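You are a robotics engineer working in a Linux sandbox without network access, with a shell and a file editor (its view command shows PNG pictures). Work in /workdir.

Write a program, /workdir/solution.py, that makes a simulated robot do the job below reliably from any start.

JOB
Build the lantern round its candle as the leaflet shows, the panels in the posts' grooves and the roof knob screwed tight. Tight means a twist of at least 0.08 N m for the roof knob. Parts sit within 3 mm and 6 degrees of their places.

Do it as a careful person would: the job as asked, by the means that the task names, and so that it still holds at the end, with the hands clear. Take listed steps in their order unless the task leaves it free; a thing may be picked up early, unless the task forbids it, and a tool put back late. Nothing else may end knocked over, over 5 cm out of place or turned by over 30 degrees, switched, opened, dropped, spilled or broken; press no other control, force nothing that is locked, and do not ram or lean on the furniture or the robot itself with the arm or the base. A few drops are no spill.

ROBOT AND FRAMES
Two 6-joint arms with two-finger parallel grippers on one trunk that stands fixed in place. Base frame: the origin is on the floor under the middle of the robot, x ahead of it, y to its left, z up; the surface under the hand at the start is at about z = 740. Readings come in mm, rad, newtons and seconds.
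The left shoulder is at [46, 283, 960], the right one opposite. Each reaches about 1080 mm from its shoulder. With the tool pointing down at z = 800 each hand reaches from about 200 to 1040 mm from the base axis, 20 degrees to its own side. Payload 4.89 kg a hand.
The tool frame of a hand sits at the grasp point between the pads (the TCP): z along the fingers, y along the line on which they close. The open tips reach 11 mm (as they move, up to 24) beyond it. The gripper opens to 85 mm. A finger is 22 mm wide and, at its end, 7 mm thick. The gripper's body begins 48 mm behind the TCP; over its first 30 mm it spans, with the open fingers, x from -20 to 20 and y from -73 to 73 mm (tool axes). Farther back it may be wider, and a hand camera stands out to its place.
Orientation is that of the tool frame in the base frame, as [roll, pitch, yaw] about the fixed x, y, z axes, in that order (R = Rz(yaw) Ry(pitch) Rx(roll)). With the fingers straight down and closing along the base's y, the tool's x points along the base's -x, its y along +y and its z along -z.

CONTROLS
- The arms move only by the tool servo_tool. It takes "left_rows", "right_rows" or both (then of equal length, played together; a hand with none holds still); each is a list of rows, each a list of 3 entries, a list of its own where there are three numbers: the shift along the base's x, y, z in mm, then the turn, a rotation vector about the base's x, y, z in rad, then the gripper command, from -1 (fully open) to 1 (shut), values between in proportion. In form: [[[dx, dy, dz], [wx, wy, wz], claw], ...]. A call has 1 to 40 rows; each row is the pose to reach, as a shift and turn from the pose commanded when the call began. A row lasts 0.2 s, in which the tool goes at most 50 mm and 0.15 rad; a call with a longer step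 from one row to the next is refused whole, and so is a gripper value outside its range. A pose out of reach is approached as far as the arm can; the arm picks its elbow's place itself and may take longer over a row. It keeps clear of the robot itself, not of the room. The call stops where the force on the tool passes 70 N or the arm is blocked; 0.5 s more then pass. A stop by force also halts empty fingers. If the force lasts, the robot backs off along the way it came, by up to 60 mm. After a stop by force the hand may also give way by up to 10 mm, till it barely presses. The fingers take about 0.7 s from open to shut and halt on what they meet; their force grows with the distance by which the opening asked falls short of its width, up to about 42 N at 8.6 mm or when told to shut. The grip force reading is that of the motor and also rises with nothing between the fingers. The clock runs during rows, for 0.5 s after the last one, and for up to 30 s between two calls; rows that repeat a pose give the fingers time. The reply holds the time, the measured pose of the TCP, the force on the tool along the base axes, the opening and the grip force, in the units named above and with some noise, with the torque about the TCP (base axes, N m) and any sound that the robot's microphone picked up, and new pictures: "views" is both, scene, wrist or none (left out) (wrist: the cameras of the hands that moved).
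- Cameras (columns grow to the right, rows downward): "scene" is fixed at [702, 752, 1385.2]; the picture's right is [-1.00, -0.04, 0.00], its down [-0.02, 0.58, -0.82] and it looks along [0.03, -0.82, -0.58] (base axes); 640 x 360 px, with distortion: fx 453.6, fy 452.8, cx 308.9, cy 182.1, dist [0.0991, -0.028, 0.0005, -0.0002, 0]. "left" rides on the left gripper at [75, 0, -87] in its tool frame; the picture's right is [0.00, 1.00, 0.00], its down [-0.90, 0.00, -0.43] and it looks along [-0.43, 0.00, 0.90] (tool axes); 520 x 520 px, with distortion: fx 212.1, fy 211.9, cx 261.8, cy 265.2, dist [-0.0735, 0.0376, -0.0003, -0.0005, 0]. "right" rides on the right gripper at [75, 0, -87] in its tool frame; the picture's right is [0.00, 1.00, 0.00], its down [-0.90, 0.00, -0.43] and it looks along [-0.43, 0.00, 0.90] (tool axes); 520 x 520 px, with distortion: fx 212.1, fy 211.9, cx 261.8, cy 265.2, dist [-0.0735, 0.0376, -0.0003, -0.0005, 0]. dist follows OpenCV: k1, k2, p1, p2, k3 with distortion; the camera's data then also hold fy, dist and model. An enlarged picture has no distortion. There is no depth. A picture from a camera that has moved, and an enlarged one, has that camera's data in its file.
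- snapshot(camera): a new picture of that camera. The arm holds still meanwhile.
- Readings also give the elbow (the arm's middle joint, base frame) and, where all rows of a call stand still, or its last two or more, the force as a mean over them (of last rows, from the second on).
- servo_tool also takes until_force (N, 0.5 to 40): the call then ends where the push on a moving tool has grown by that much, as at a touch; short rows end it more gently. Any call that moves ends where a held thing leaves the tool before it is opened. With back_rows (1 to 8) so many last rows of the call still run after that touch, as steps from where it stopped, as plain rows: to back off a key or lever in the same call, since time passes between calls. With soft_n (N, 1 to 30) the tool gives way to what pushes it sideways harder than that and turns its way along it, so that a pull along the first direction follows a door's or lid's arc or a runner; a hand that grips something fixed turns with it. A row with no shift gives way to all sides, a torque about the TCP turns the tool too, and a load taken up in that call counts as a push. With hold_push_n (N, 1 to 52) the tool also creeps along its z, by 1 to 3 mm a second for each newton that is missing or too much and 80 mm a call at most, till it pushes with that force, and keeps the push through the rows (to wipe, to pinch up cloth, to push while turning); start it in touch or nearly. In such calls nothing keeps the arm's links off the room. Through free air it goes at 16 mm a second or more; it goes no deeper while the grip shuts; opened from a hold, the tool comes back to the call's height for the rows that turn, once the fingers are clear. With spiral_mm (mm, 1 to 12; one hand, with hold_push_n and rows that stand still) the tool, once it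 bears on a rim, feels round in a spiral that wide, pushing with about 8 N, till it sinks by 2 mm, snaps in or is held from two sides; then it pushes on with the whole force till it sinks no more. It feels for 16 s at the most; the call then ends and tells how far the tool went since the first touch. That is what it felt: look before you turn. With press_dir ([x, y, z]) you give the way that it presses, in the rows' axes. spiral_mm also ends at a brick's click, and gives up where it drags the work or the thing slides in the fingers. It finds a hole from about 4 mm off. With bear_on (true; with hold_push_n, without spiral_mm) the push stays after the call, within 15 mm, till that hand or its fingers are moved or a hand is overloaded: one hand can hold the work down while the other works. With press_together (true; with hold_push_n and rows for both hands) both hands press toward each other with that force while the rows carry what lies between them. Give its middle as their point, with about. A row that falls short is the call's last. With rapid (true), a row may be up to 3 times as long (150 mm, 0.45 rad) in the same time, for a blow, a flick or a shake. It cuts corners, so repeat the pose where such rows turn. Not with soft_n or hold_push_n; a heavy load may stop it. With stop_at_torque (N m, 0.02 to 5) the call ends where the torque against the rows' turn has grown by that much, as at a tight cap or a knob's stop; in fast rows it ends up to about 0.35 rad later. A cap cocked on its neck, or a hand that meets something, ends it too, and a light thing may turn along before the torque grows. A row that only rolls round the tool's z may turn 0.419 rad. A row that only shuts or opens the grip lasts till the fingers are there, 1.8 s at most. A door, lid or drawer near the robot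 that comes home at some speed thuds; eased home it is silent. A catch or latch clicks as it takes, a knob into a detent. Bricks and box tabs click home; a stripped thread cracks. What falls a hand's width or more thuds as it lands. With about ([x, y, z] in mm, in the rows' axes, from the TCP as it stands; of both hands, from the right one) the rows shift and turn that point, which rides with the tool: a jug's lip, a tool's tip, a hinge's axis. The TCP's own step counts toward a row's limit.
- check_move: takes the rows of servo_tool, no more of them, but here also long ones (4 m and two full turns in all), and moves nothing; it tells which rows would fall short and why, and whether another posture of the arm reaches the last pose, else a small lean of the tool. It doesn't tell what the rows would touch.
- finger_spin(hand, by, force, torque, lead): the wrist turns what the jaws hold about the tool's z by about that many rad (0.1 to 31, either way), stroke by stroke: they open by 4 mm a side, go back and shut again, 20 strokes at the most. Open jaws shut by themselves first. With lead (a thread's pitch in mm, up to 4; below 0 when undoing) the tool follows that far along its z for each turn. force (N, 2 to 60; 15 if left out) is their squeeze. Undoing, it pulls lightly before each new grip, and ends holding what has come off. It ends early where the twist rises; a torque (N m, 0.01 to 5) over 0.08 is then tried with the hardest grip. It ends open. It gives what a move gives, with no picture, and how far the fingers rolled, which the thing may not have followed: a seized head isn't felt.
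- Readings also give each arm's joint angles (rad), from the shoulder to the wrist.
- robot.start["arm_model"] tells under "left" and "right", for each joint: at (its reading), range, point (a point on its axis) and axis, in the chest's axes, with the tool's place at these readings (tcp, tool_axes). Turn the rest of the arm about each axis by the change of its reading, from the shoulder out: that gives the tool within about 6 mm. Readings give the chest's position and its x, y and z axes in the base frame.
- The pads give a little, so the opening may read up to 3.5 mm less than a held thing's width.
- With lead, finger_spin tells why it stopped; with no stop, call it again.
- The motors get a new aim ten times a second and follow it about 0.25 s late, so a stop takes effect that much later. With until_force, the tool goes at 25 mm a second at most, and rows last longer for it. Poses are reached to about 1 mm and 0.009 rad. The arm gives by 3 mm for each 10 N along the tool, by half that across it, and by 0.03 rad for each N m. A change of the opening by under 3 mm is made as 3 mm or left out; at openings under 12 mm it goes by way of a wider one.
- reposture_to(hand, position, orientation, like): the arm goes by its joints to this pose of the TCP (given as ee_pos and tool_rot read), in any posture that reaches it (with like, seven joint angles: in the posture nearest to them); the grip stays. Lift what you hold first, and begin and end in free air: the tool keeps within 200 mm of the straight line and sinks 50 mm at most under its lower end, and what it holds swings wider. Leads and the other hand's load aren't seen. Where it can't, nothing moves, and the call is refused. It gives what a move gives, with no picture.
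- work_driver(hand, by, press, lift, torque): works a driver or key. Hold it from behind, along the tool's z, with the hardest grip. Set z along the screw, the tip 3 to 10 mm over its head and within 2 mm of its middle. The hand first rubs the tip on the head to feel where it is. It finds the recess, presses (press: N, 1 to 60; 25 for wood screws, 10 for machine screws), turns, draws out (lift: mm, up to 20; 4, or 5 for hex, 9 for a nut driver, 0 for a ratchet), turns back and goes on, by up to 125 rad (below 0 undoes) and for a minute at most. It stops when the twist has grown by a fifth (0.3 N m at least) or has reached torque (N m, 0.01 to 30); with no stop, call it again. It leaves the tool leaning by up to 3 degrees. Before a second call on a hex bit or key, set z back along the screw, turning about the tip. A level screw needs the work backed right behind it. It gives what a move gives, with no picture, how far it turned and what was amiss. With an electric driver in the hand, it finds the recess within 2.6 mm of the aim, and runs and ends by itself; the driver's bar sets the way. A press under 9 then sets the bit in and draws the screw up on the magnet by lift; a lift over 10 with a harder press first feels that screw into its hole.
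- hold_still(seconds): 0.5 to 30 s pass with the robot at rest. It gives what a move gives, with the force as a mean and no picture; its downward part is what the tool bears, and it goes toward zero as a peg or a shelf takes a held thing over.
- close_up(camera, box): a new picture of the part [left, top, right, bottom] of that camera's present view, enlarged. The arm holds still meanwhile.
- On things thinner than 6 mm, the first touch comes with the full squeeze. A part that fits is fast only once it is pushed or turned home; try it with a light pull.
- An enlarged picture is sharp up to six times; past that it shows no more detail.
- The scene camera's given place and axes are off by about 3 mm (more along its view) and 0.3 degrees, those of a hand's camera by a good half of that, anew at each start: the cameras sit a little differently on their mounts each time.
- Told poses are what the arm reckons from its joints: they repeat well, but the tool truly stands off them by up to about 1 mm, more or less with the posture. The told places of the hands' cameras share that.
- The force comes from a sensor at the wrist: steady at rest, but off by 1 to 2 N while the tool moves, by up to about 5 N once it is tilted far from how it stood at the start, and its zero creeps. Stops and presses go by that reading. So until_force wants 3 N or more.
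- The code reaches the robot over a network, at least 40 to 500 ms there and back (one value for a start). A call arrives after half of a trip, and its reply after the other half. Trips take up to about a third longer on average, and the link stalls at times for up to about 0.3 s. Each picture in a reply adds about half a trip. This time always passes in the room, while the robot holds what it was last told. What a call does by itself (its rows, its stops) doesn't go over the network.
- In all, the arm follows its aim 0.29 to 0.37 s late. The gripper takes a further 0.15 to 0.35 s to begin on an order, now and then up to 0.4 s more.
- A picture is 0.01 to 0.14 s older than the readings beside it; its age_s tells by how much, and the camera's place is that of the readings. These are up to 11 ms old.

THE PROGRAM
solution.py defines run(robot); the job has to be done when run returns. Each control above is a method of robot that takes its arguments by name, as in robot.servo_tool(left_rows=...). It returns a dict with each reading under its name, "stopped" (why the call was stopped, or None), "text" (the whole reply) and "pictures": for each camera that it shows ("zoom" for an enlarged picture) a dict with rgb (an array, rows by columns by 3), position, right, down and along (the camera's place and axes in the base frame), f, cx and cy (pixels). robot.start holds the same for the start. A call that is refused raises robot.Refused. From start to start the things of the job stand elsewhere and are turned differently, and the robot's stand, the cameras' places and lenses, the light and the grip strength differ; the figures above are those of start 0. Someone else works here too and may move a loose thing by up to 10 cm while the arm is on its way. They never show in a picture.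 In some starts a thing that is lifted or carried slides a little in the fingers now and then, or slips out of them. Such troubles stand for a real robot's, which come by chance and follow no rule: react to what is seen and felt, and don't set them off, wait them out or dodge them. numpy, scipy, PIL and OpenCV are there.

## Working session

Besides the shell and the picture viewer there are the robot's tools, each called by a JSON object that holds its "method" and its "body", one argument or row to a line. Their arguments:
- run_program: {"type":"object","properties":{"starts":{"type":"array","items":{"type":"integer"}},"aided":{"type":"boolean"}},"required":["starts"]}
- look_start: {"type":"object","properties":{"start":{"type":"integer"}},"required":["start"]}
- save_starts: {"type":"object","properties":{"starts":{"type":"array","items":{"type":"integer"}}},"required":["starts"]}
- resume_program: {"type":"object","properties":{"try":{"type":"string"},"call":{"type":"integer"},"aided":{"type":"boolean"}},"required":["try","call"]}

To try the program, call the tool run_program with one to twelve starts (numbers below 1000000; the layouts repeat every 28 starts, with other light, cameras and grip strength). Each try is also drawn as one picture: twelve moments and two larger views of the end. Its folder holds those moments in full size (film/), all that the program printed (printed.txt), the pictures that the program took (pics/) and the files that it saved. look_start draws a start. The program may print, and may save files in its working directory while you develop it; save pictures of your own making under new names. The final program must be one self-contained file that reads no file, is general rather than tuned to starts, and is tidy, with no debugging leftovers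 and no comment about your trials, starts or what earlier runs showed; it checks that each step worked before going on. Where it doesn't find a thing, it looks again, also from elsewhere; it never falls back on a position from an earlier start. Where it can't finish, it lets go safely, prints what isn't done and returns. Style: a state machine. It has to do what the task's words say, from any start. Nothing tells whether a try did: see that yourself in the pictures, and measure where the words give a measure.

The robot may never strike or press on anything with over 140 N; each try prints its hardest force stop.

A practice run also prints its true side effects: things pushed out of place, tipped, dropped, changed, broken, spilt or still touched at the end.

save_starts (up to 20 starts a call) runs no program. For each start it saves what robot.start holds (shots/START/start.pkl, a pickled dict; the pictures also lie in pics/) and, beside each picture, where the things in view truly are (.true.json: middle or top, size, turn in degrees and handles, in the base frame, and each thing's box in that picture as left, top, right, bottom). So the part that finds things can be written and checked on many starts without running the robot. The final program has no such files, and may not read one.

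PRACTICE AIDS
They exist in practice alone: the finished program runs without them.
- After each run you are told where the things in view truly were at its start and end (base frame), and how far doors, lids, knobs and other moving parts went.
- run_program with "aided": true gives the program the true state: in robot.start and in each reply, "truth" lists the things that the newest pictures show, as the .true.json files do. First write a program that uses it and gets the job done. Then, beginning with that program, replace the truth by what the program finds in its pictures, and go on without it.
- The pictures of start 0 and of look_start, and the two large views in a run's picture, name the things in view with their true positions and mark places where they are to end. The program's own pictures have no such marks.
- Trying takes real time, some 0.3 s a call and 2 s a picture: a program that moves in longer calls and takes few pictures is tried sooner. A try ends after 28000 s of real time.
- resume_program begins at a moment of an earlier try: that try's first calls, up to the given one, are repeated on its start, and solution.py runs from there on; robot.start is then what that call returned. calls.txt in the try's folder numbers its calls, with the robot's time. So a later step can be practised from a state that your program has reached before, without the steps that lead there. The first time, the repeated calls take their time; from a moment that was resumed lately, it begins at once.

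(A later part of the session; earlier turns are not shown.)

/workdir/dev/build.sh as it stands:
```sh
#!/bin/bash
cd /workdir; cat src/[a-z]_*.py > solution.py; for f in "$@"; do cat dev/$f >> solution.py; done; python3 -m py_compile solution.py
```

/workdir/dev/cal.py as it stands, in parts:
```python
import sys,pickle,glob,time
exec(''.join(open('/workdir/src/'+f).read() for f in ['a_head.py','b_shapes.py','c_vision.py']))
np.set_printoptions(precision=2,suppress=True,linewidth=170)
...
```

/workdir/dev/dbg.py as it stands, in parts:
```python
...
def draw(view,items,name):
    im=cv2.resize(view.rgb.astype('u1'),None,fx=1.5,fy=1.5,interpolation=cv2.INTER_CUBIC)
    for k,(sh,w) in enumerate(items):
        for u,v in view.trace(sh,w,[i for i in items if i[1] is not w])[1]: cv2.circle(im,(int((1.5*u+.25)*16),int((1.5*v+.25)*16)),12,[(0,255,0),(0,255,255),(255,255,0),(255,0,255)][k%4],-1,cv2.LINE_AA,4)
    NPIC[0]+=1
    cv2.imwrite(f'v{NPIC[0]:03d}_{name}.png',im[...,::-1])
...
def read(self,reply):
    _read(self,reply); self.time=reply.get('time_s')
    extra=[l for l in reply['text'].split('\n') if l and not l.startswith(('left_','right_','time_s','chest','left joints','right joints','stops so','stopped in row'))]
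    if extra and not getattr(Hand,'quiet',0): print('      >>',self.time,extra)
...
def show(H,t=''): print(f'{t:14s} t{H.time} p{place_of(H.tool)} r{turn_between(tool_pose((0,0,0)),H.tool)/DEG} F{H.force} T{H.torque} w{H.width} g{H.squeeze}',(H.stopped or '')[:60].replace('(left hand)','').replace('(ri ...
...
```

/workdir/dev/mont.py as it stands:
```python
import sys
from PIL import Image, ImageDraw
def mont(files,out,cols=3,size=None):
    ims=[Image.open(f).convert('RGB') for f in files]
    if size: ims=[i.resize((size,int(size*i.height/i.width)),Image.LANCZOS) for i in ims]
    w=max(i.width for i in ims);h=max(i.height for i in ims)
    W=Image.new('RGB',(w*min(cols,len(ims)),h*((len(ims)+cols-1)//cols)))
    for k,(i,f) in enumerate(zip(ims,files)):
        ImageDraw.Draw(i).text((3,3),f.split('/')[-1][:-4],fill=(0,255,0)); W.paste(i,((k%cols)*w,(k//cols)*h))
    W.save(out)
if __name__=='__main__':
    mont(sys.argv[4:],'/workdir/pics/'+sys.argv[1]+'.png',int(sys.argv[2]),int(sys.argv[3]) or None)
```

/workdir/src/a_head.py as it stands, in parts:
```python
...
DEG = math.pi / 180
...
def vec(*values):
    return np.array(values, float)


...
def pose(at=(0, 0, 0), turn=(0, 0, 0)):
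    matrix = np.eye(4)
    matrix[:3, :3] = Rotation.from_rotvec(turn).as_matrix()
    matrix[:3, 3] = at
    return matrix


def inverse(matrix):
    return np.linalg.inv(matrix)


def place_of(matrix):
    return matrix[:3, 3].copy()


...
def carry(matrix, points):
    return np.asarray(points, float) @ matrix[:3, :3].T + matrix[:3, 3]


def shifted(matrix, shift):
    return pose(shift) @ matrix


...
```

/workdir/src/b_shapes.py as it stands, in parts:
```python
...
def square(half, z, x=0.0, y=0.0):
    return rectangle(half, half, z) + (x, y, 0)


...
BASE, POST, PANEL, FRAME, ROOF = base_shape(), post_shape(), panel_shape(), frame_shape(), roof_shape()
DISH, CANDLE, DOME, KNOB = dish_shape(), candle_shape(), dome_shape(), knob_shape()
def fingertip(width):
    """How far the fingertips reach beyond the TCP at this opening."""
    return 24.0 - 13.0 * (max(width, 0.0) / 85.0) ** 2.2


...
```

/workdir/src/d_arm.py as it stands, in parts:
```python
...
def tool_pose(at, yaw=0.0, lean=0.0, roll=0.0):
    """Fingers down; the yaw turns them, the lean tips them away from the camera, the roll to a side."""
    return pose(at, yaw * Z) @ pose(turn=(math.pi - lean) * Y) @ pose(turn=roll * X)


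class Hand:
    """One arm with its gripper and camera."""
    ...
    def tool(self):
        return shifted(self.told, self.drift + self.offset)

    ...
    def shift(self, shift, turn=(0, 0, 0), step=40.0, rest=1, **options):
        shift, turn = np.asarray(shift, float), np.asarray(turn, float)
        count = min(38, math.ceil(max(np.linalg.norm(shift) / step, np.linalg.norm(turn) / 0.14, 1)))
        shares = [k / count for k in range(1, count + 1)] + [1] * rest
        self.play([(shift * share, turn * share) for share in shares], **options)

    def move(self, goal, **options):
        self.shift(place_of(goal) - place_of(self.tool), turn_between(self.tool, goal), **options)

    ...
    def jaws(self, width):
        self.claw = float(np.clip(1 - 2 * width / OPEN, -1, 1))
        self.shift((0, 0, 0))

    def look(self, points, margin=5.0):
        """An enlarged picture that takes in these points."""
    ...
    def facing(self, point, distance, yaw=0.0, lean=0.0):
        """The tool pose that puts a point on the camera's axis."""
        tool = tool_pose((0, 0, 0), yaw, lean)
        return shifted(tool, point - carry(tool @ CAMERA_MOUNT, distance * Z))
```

{"method": "run_program", "body": {
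  "starts": [4],
  "aided": true
}}

```text
start 4: the program ran to its end; ended at 376 s after 112 calls; force stops 0; side effects: none; picture: runs/009_start4/film.png
truly, at the start (base frame, mm): candle dish middle [880.0, -215.0, 757.0], turned -90.0 degrees; pillar candle middle [902.0, -314.0, 787.0], turned -179.0 degrees; corner post middle [852.0, 163.0, 823.0], turned -90.0 degrees; crossed panel middle [770.0, 300.0, 810.0], turned -90.0 degrees; corner post middle [852.0, 97.0, 823.0], turned -180.0 degrees; crossed panel middle [820.0, 300.0, 810.0], turned -90.0 degrees; corner post middle [918.0, 163.0, 823.0], turned 0.0 degrees; crossed panel middle [870.0, 300.0, 810.0], turned -90.0 degrees; corner post middle [918.0, 97.0, 823.0], turned -90.0 degrees; crossed panel middle [920.0, 300.0, 810.0], turned -90.0 degrees; top frame middle [718.0, 127.0, 758.0], turned -90.0 degrees; lantern roof middle [725.0, -255.0, 792.0], turned -90.0 degrees; cupola dome middle [900.0, -427.0, 756.0], turned -70.0 degrees; roof knob middle [728.0, -364.0, 762.0], turned -83.0 degrees; lantern base middle [775.0, -65.0, 764.0], turned -90.0 degrees
truly, at the end (base frame, mm): candle dish middle [880.0, -215.0, 757.0], turned -90.0 degrees; pillar candle middle [902.0, -314.0, 787.0], turned -179.0 degrees; corner post middle [852.0, 163.0, 823.0], turned -90.0 degrees; crossed panel middle [770.0, 300.0, 810.0], turned -90.0 degrees; corner post middle [852.0, 97.0, 823.0], turned -180.0 degrees; crossed panel middle [820.0, 300.0, 810.0], turned -90.0 degrees; corner post middle [918.0, 163.0, 823.0], turned 0.0 degrees; crossed panel middle [870.0, 300.0, 810.0], turned -90.0 degrees; corner post middle [918.0, 97.0, 823.0], turned -90.0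 degrees; crossed panel middle [920.0, 300.0, 810.0], turned -90.0 degrees; top frame middle [718.0, 129.0, 758.0], turned -90.0 degrees; lantern roof middle [724.0, -254.0, 792.0], turned -177.0 degrees; cupola dome middle [724.0, -254.0, 818.0], turned -158.0 degrees; roof knob middle [724.0, -254.0, 838.0], turned 61.0 degrees; lantern base middle [775.0, -65.0, 764.0], turned -90.0 degrees; lantern work board middle [785.0, -65.0, 754.0], turned -90.0 degrees
-0.05 -0.05  0.01] w27.2 g29.2 stopped in row 7 : the force on the tool changed
   foot [-0.32  0.3  81.89]
pressed        t168.2 p[ 724.23 -255.96  855.99] r[ 0.09 -0.11  0.32] F[-1.   0.5  4.4] T[-0.1   0.02  0.  ] w27.2 g28.9 
   foot [-0.32  0.4  81.89]
      >> 211.2 ['fingers rolled: 12.008', 'strokes: 5']
spun           t211.2 p[ 723.46 -255.32  855.37] r[   0.17   -0.56 -147.  ] F[-0.2  0.8  0.3] T[-0.12 -0.01  0.  ] w41.2 g0.0 
   foot [ 4.47  3.84 81.27]
    TRUE lantern roof [724.0, -255.0, 792.0] -102.0 0 [749.0, 835.0]
    TRUE roof knob [724.0, -255.0, 842.0] -47.0 0 [829.0, 855.0]
      >> 263.8 ['fingers rolled: 12.008', 'strokes: 5']
spun           t263.8 p[ 723.71 -254.36  853.81] r[  -0.09   -0.75 -114.79] F[-0.4 -0.1  0.2] T[ 0.   -0.05  0.  ] w41.2 g0.1 
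   foot [ 3.15  5.59 79.69]
    TRUE lantern roof [725.0, -255.0, 792.0] -110.0 0 [749.0, 835.0]
    TRUE roof knob [725.0, -255.0, 841.0] -6.0 0 [828.0, 854.0]
      >> 316.1 ['fingers rolled: 12.008', 'strokes: 5']
spun           t316.1 p[ 723.16 -254.26  852.54] r[ -1.18  -0.54 -82.08] F[-0.7  0.5 -0.1] T[-0.07 -0.08  0.01] w39.2 g0.0 
   foot [ 0.49  5.32 78.4 ]
    TRUE lantern roof [724.0, -255.0, 792.0] -112.0 0 [749.0, 835.0]
    TRUE roof knob [724.0, -255.0, 839.0] 27.0 0 [826.0, 852.0]
      >> 368.2 ['fingers rolled: 12.008', 'strokes: 5']
spun           t368.2 p[ 723.15 -253.27  853.72] r[ -1.35  -0.02 -49.71] F[-0.8  0.3  0.6] T[-0.05 -0.1   0.  ] w39.2 g0.1 
   foot [-1.07  5.22 79.61]
    TRUE lantern roof [724.0, -254.0, 792.0] -177.0 0 [749.0, 835.0]
    TRUE roof knob [724.0, -254.0, 838.0] 61.0 0 [825.0, 851.0]
    TRUE corner post [852.0, 163.0, 823.0] -90.0 0 [753.0, 893.0]
    TRUE crossed panel [770.0, 300.0, 810.0] -90.0 0 [753.0, 868.0]
    TRUE corner post [852.0, 97.0, 823.0] -180.0 0 [753.0, 893.0]
    TRUE crossed panel [820.0, 300.0, 810.0] -90.0 0 [753.0, 868.0]
    TRUE corner post [918.0, 163.0, 823.0] 0.0 0 [753.0, 893.0]
    TRUE crossed panel [870.0, 300.0, 810.0] -90.0 0 [753.0, 868.0]
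    TRUE corner post [918.0, 97.0, 823.0] -90.0 0 [753.0, 893.0]
    TRUE crossed panel [920.0, 300.0, 810.0] -90.0 0 [753.0, 868.0]
    TRUE top frame [718.0, 129.0, 758.0] -90.0 0 [749.0, 767.0]
    TRUE lantern roof [724.0, -254.0, 792.0] -177.0 0 [749.0, 835.0]
    TRUE cupola dome [724.0, -254.0, 818.0] -158.0 0 [811.0, 825.0]
    TRUE roof knob [724.0, -254.0, 838.0] 61.0 0 [825.0, 851.0]
    TRUE lantern work board [785.0, -65.0, 754.0] -90.0 0 [740.0, 769.0]
```

```bash
cd /workdir/runs/009_start4; cut -c1-190 printed.txt | sed 's/np.float64//g' | head -36; ls v*; python3 /workdir/dev/mont.py m1 5 390 v0*.png
```

```text
at frame       t11.2 p[718.13 187.46 770.93] r[-0.03  0.11 -0.09] F[-0.4  0.   0.7] T[ 0.   -0.06  0.  ] w55.2 g0.1 
shut           t13.1 p[718.63 187.86 772.83] r[-0.03 -0.11  0.02] F[-1.2 -0.1  6.1] T[ 0.14  0.2  -0.04] w34.0 g28.9 
lifted         t16.9 p[717.73 188.06 810.63] r[0.09 0.   0.02] F[-0.5 -0.1 -1.6] T[ 0.12 -0.06 -0.02] w34.0 g29.0 
tilted         t22.5 p[ 600.38  119.59 1000.92] r[64.89 -0.32 -0.05] F[-3.8  0.2 -4.6] T[ 0.3  -0.11 -0.45] w34.0 g28.9 
[[  1.    -0.    -0.   599.93]
 [ -0.     0.42  -0.91 115.38]
 [  0.     0.91   0.42 935.7 ]
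 [  0.     0.     0.     1.  ]]
      >> 25.0 ['right hand out of reach, approached as far as the arm can: row 8 (row 8: the arm would meet the other arm; short by 14.0 mm and 0.105 rad)']
looker         t25.0 p[ 581.76 -161.62 1010.08] r[ 23.71 -23.71  45.46] F[-0.4 -1.6 -1.5] T[ 0.28 -0.09  0.05] w85.2 g0.0 
at lantern roof t52.9 p[ 724.43 -255.04  815.75] r[0.09 0.11 0.09] F[ 0.4 -0.4  0.2] T[0.05 0.06 0.01] w60.4 g0.0 
shut           t55.4 p[ 724.33 -255.04  815.75] r[0.09 0.11 0.09] F[ 0.3 -0.6  0.1] T[ 0.09  0.03 -0.01] w38.0 g28.9 
lifted         t59.0 p[ 724.63 -254.94  845.45] r[0.09 0.11 0.09] F[ 0.1  0.  -2.9] T[0.   0.02 0.  ] w38.0 g28.6 
      >> 66.0 ['left hand out of reach, approached as far as the arm can: row 6 (row 6: the arm would meet the other arm; short by 15.0 mm and 0.087 rad)']
looker         t66.0 p[ 553.48  185.99 1014.02] r[-17.56 -17.42 -33.37] F[1.3 2.  0.8] T[-0.18  0.23 -0.17] w85.2 g0.0 
at cupola dome t86.7 p[ 900.42 -427.23  768.73] r[0.21 0.23 0.21] F[0.1 0.2 0.4] T[-0.04  0.02  0.01] w75.6 g0.0 
shut           t89.2 p[ 900.12 -426.93  769.83] r[0.03 0.23 0.21] F[ 0.2 -0.6  2.9] T[-0.01  0.04 -0.01] w51.6 g28.2 
lifted         t92.7 p[ 899.92 -426.43  798.23] r[0.03 0.23 0.21] F[ 0.   0.1 -0.2] T[-0.02  0.01 -0.01] w51.6 g28.7 
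      >> 100.2 ['left hand out of reach, approached as far as the arm can: row 5 (row 5: the arm would meet the other arm; short by 9.0 mm and 0.052 rad)']
looker         t100.2 p[ 547.95  187.9  1014.62] r[-14.85 -15.4  -29.49] F[1.5 1.2 0.4] T[-0.09  0.24 -0.13] w85.2 g0.1 
err [-0.15  0.04 -0.31] 0.7500958244288058 0.5606267274471751
err [-0.12  0.01 -0.3 ] 0.7758300667346427 0.5798133677635037
down           t116.6 p[ 725.99 -255.07  832.32] r[-0.09  0.4  -0.09] F[0.8 0.  1.5] T[ 0.01  0.12 -0.01] w51.6 g28.8 stopped in row 18 : the force on the tool change
   foot [ 0.05 -0.27 62.3 ]
at roof knob   t129.3 p[ 728.16 -364.54  775.22] r[ 0.09 -0.   -0.09] F[-0.6 -0.9  4. ] T[0.06 0.09 0.04] w49.6 g0.1 
shut           t131.4 p[ 728.26 -363.94  773.92] r[ 0.09 -0.06  0.03] F[0.2 0.4 0.3] T[-0.06  0.04  0.  ] w27.6 g29.1 
lifted         t135.0 p[ 727.96 -363.74  803.62] r[ 0.09 -0.06  0.03] F[ 0.2 -0.1 -0.5] T[0.03 0.03 0.  ] w27.6 g28.5 
      >> 141.9 ['left hand out of reach, approached as far as the arm can: row 5 (row 5: the arm would meet the other arm; short by 12.0 mm and 0.07 rad)']
looker         t141.9 p[ 548.23  187.97 1013.22] r[-14.88 -14.86 -28.7 ] F[1.6 2.  0.9] T[-0.18  0.24 -0.14] w85.2 g0.0 
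err [-1.4   1.77 -0.29] 0.7205871010110492 0.39424677964365273
err [-0.26 -0.02 -0.83] 0.7068285700820741 0.4083114632335987
down           t166.3 p[ 724.23 -256.06  855.99] r[ 0.09 -0.11  0.32] F[-0.4  0.4  1.4] T[-0.05 -0.05  0.01] w27.2 g29.2 stopped in row 7 : the force on the tool changed
   foot [-0.32  0.3  81.89]
pressed        t168.2 p[ 724.23 -255.96  855.99] r[ 0.09 -0.11  0.32] F[-1.   0.5  4.4] T[-0.1   0.02  0.  ] w27.2 g28.9 
   foot [-0.32  0.4  81.89]
      >> 211.2 ['fingers rolled: 12.008', 'strokes: 5']
v001_frame_held.png
v002_frame_under.png
v003_frame_under2.png
v004_roof_held.png
v005_roof_under.png
v006_dome_held.png
v007_dome_under.png
v008_hover.png
v009_hover.png
v010_dome_on.png
v011_knob_held.png
v012_knob_under.png
v013_hover.png
v014_hover.png
v015_knob_on.png
v016_knob_spun.png
v017_knob_spun.png
v018_knob_spun.png
v019_knob_spun.png
v020_end.png
v021_leaflet.png
```

View /workdir/pics/m1.png

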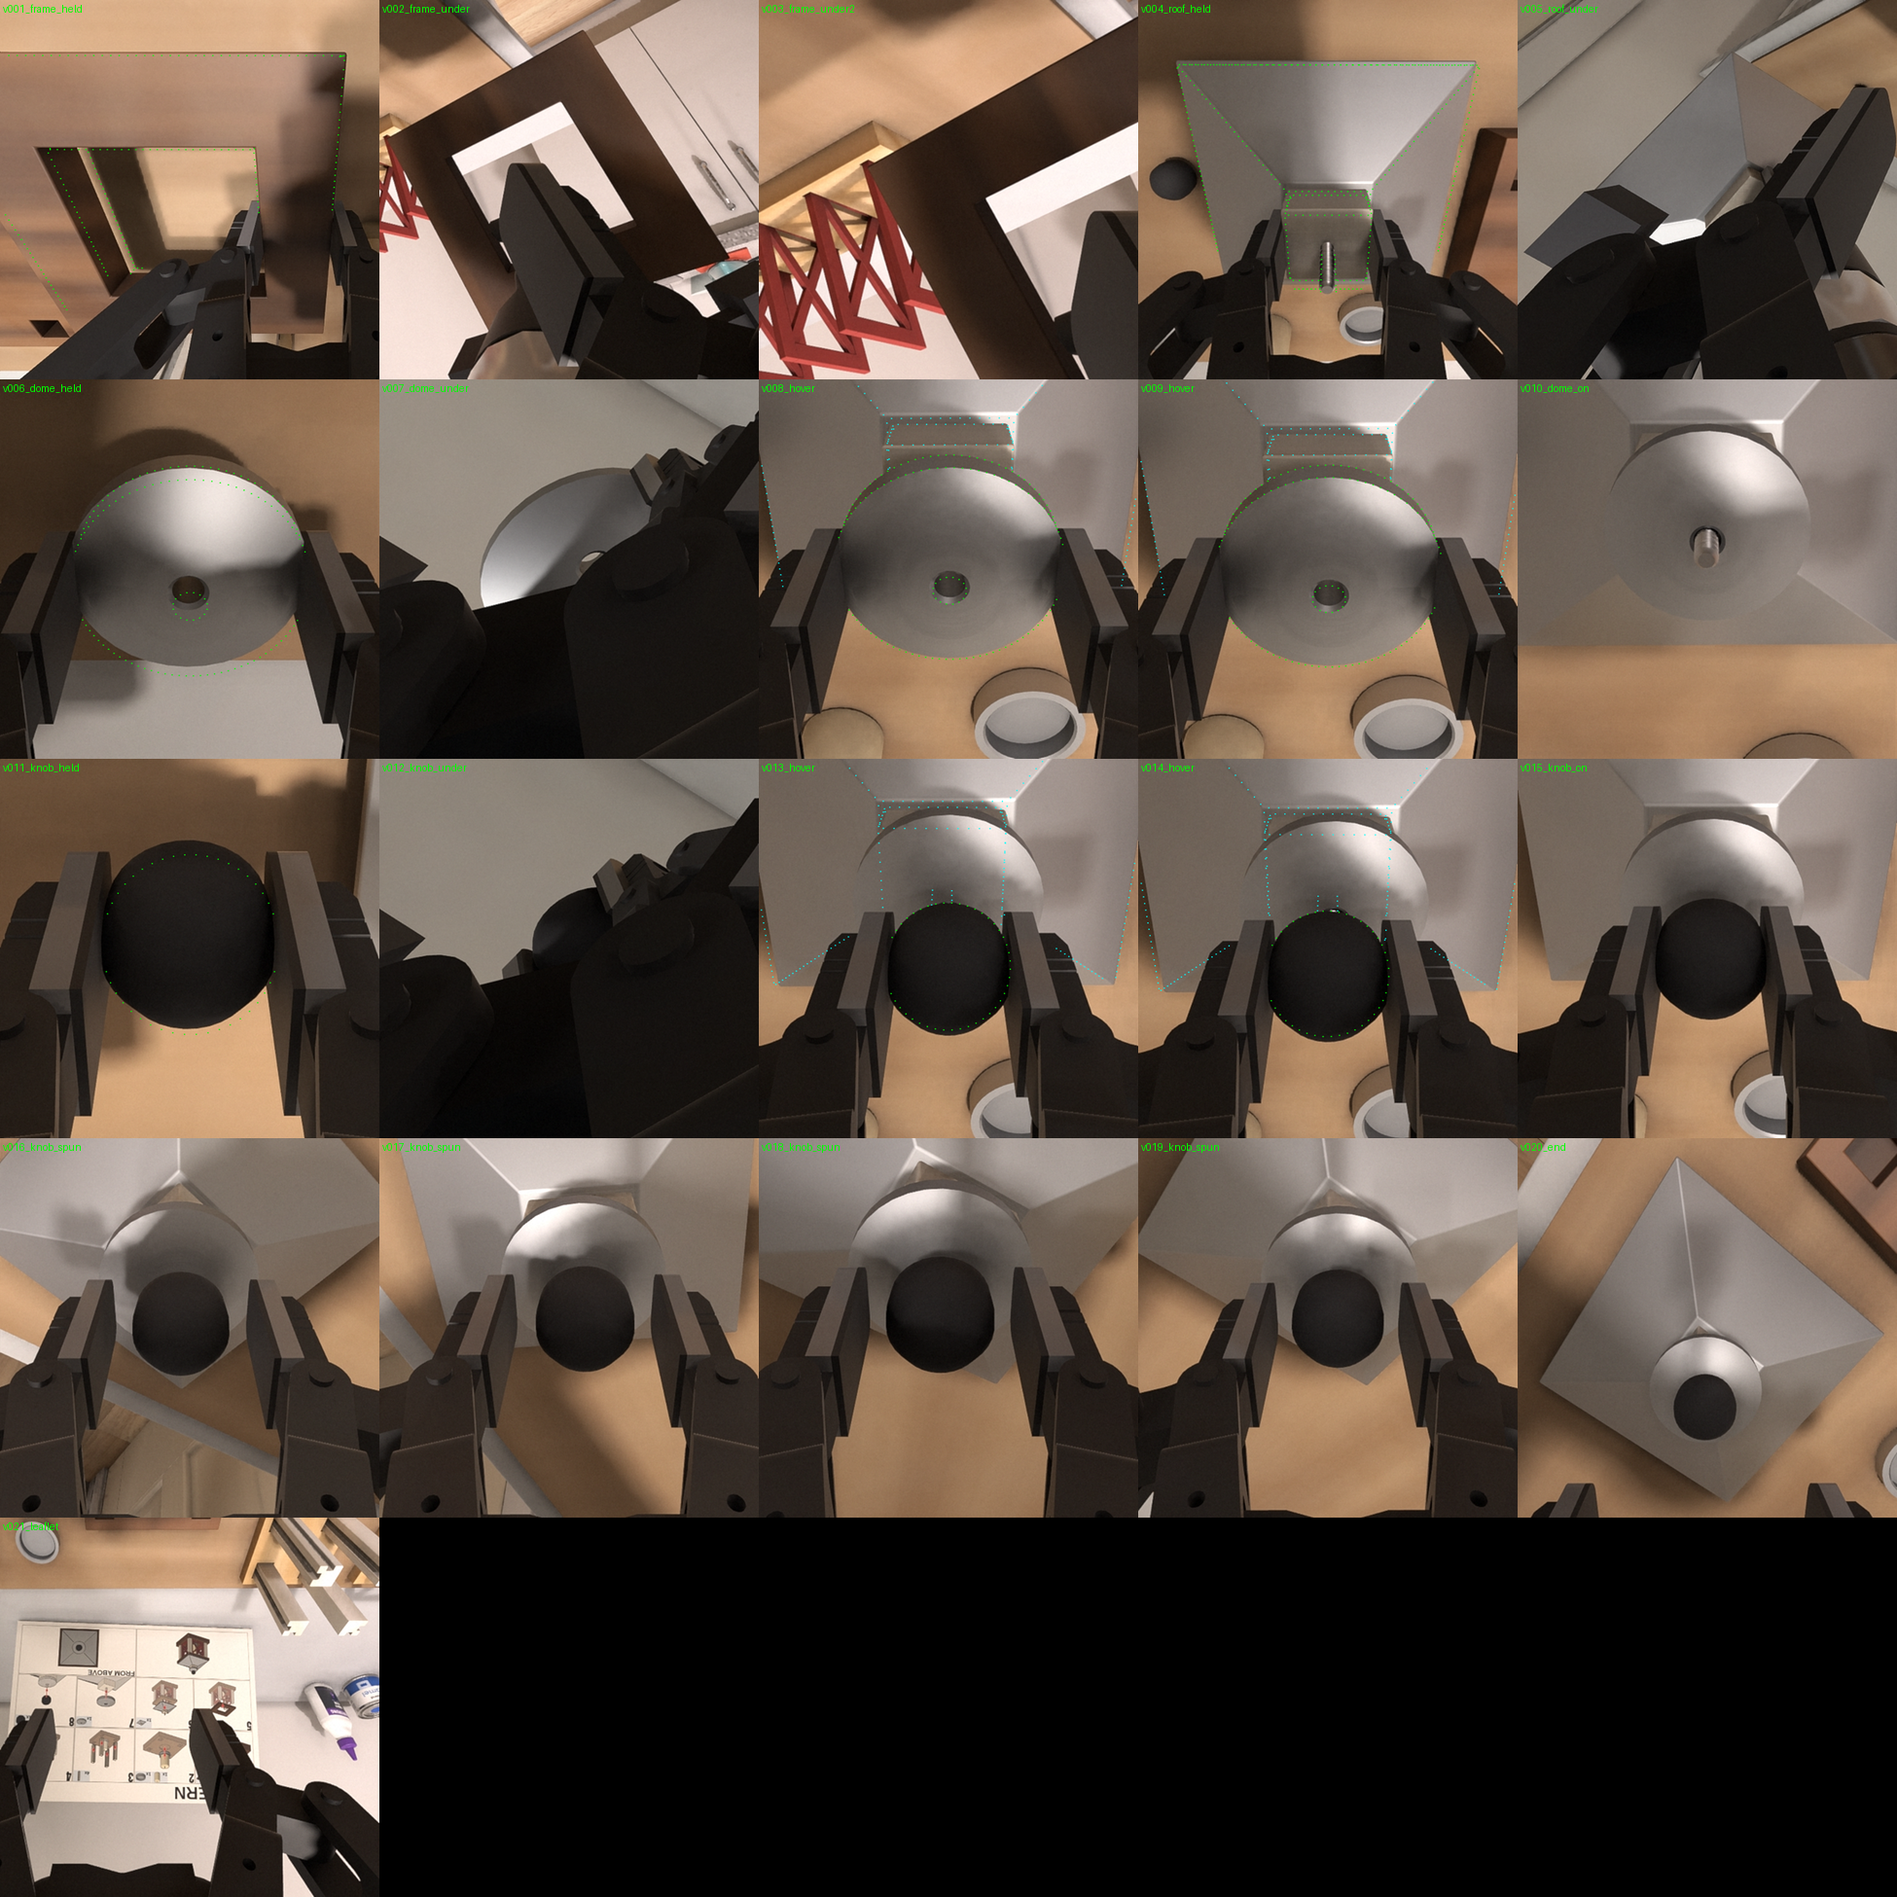

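```bash
cd /workdir/src; python3 - <<'E'
s=open('b_shapes.py').read()
s=s.replace("return 24.0 - 13.0 * (max(width, 0.0) / 85.0) ** 2.2","return math.sqrt(57.2 ** 2 - (width / 2 - 5.7) ** 2) - 32.9")
open('b_shapes.py','w').write(s)
E
cd ../dev; cat > x5.py <<'E'
def keep(v,name): pickle.dump((v.rgb.astype('u1'),v.camera,v.f,v.centre,v.tool),open(name+'.pkl','wb')); draw(v,[],name)
def run(robot):
    L=Hand(robot,'left'); R=Hand(robot,'right')
    T={t['name']:vec(*t['centre']) for t in robot.start['truth']}
    c=T['top frame']; L.jaws(55)
    g=tool_pose((c[0],c[1]+60.6,749+25),0); L.move(shifted(g,(0,0,150))); L.move(g,step=20,until_force=15)
    L.jaws(0); F=pose((c[0],c[1],749)); rel=inverse(L.tool)@F
    L.shift((0,0,40),step=8)
    L.move(tool_pose((600,200,1000))); L.move(tool_pose((600,150,950),0,0,65*DEG)); show(L,'tilted'); W=L.tool@rel; print(W)
    R.move(tool_pose((600,-250,1000))); R.move(R.facing(place_of(W),300,90*DEG,60*DEG)); show(R,'looker')
    v=R.look(carry(W,FRAME.corners)); keep(v,'frame_under'); pickle.dump(W,open('frameW.pkl','wb'))
    v=R.look(carry(W,square(20,0,58,-58))); keep(v,'frame_under2')
    v=R.look(carry(W,square(20,0,-58,58))); keep(v,'frame_under3')
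    R.move(tool_pose((520,-250,1000)))
    L.move(tool_pose((600,200,1000))); L.move(shifted(g,(0,0,30))); L.move(shifted(g,(0,0,-3)),step=3,until_force=5); L.jaws(55); L.shift((0,0,200))
    L.move(tool_pose((520,300,1000))); L.jaws(85)
    for name,shape,z,w,yaw in [('lantern roof',ROOF,749+45+22,60,0),('cupola dome',DOME,749+22,75,0),('roof knob',KNOB,749+26,45,0)]:
        c=T[name]; R.jaws(w); g=tool_pose((c[0],c[1],z),yaw*DEG); R.move(shifted(g,(0,0,150))); R.move(shifted(g,(0,0,30)));R.move(g,step=6,until_force=15)
        R.jaws(0); show(R,'shut'); rel=inverse(R.tool)@pose((c[0],c[1],749))
        R.shift((0,0,30),step=8); R.shift((0,0,120))
        for roll in (65,0):
            R.move(tool_pose((600,-130,950),0,0,-roll*DEG) if roll else tool_pose((600,-130,1030),90*DEG)); W=R.tool@rel
            L.move(L.facing(place_of(W),300 if shape is ROOF else 240,-90*DEG,62*DEG)); show(L,'looker')
            v=L.look(carry(W,shape.corners),8); keep(v,name.split()[1]+f'_under{roll}'); pickle.dump(W,open(name.split()[1]+f'W{roll}.pkl','wb'))
            L.shift((0,60,0))
        L.move(tool_pose((520,300,1000)))
        R.move(shifted(g,(0,0,150)));R.move(shifted(g,(0,0,10)));R.move(shifted(g,(0,0,-3)),step=3,until_force=5); R.jaws(w); R.shift((0,0,130))
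E
./build.sh dbg.py x5.py
```

```text
(no output)
```

{"method": "run_program", "body": {
  "starts": [1],
  "aided": true
}}

```text
start 1: the program ran to its end; ended at 167 s after 83 calls; force stops 0; side effects: none; picture: runs/010_start1/film.png
truly, at the start (base frame, mm): candle dish middle [880.0, -215.0, 757.0], turned -90.0 degrees; pillar candle middle [923.0, -325.0, 787.0], turned 5.0 degrees; corner post middle [852.0, 163.0, 823.0], turned -90.0 degrees; crossed panel middle [770.0, 300.0, 810.0], turned -90.0 degrees; corner post middle [852.0, 97.0, 823.0], turned -180.0 degrees; crossed panel middle [820.0, 300.0, 810.0], turned -90.0 degrees; corner post middle [918.0, 163.0, 823.0], turned 0.0 degrees; crossed panel middle [870.0, 300.0, 810.0], turned -90.0 degrees; corner post middle [918.0, 97.0, 823.0], turned -90.0 degrees; crossed panel middle [920.0, 300.0, 810.0], turned -90.0 degrees; top frame middle [718.0, 127.0, 758.0], turned -90.0 degrees; lantern roof middle [725.0, -255.0, 792.0], turned -90.0 degrees; cupola dome middle [701.0, -400.0, 756.0], turned 73.0 degrees; roof knob middle [773.0, -462.0, 762.0], turned 72.0 degrees; lantern base middle [775.0, -65.0, 764.0], turned -90.0 degrees; lantern work board middle [785.0, -65.0, 754.0], turned -90.0 degrees
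truly, at the end (base frame, mm): candle dish middle [880.0, -215.0, 757.0], turned -90.0 degrees; pillar candle middle [923.0, -325.0, 787.0], turned 5.0 degrees; corner post middle [852.0, 163.0, 823.0], turned -90.0 degrees; crossed panel middle [770.0, 300.0, 810.0], turned -90.0 degrees; corner post middle [852.0, 97.0, 823.0], turned -180.0 degrees; crossed panel middle [820.0, 300.0, 810.0], turned -90.0 degrees; corner post middle [918.0, 163.0, 823.0], turned 0.0 degrees; crossed panel middle [870.0, 300.0, 810.0], turned -90.0 degrees; corner post middle [918.0, 97.0, 823.0], turned -90.0 degrees; crossed panel middle [920.0, 300.0, 810.0], turned -90.0 degrees; top frame middle [718.0, 126.0, 758.0], turned -90.0 degrees; lantern roof middle [725.0, -255.0, 792.0], turned -90.0 degrees; cupola dome middle [701.0, -399.0, 756.0], turned 72.0 degrees; roof knob middle [772.0, -461.0, 762.0], turned 72.0 degrees; lantern base middle [775.0, -65.0, 764.0], turned -90.0 degrees
tilted         t18.8 p[600.02 150.32 950.  ] r[-65.01   0.08   0.1 ] F[ 0.3  0.9 -2.8] T[-0.23  0.02 -0.15] w34.0 g22.1 
[[  1.    -0.     0.   599.74]
 [  0.     0.42   0.91 101.36]
 [ -0.    -0.91   0.42 994.38]
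 [  0.     0.     0.     1.  ]]
looker         t24.1 p[ 599.81  -84.92 1039.69] r[ 46.65 -46.61  80.97] F[ 0.3 -1.4 -0.8] T[0.2  0.02 0.11] w85.1 g0.1 
shut           t53.0 p[ 725.6  -255.54  815.71] r[ 0.32 -0.17 -0.02] F[0.3 0.2 0.1] T[-0.03  0.    0.  ] w38.0 g22.2 
looker         t62.6 p[600.32 117.72 960.6 ] r[-47.93 -48.21 -80.33] F[ 0.3 -0.8 -0.7] T[-0.13  0.03 -0.15] w85.1 g0.0 
looker         t69.6 p[ 600.42   56.7  1002.72] r[-48.47 -48.03 -80.3 ] F[ 1.  -0.1 -0.9] T[-0.18  0.08 -0.25] w85.1 g0.0 
shut           t94.3 p[ 701.   -400.44  770.81] r[ 0.09  0.06 -0.21] F[0.5 0.  0.1] T[-0.02  0.05  0.02] w51.5 g21.7 
looker         t104.0 p[599.58  17.39 977.91] r[-48.23 -48.13 -80.13] F[ 0.7 -0.7  0.3] T[ 0.01  0.07 -0.2 ] w85.1 g0.0 
looker         t110.7 p[ 599.76   -1.55 1043.84] r[-48.37 -48.16 -80.45] F[-0.4  0.2 -0.4] T[-0.13 -0.02 -0.05] w85.1 g0.2 
shut           t135.4 p[ 773.4  -462.04  775.21] r[-0.21 -0.11 -0.21] F[ 0.4 -0.1  0.1] T[0.02 0.04 0.01] w26.4 g21.8 
looker         t145.2 p[598.74  21.09 974.79] r[-48.26 -48.24 -80.31] F[ 0.9 -0.4  0.3] T[-0.01  0.07 -0.22] w85.1 g0.1 
looker         t152.0 p[ 599.54   -3.33 1040.62] r[-48.22 -48.09 -80.29] F[ 0.8 -0.1 -0.5] T[-0.12  0.06 -0.22] w85.1 g0.1
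```

```bash
cd /workdir/runs/010_start1 && python3 /workdir/dev/mont.py m1 3 520 v0*.png
```

```text
(no output)
```

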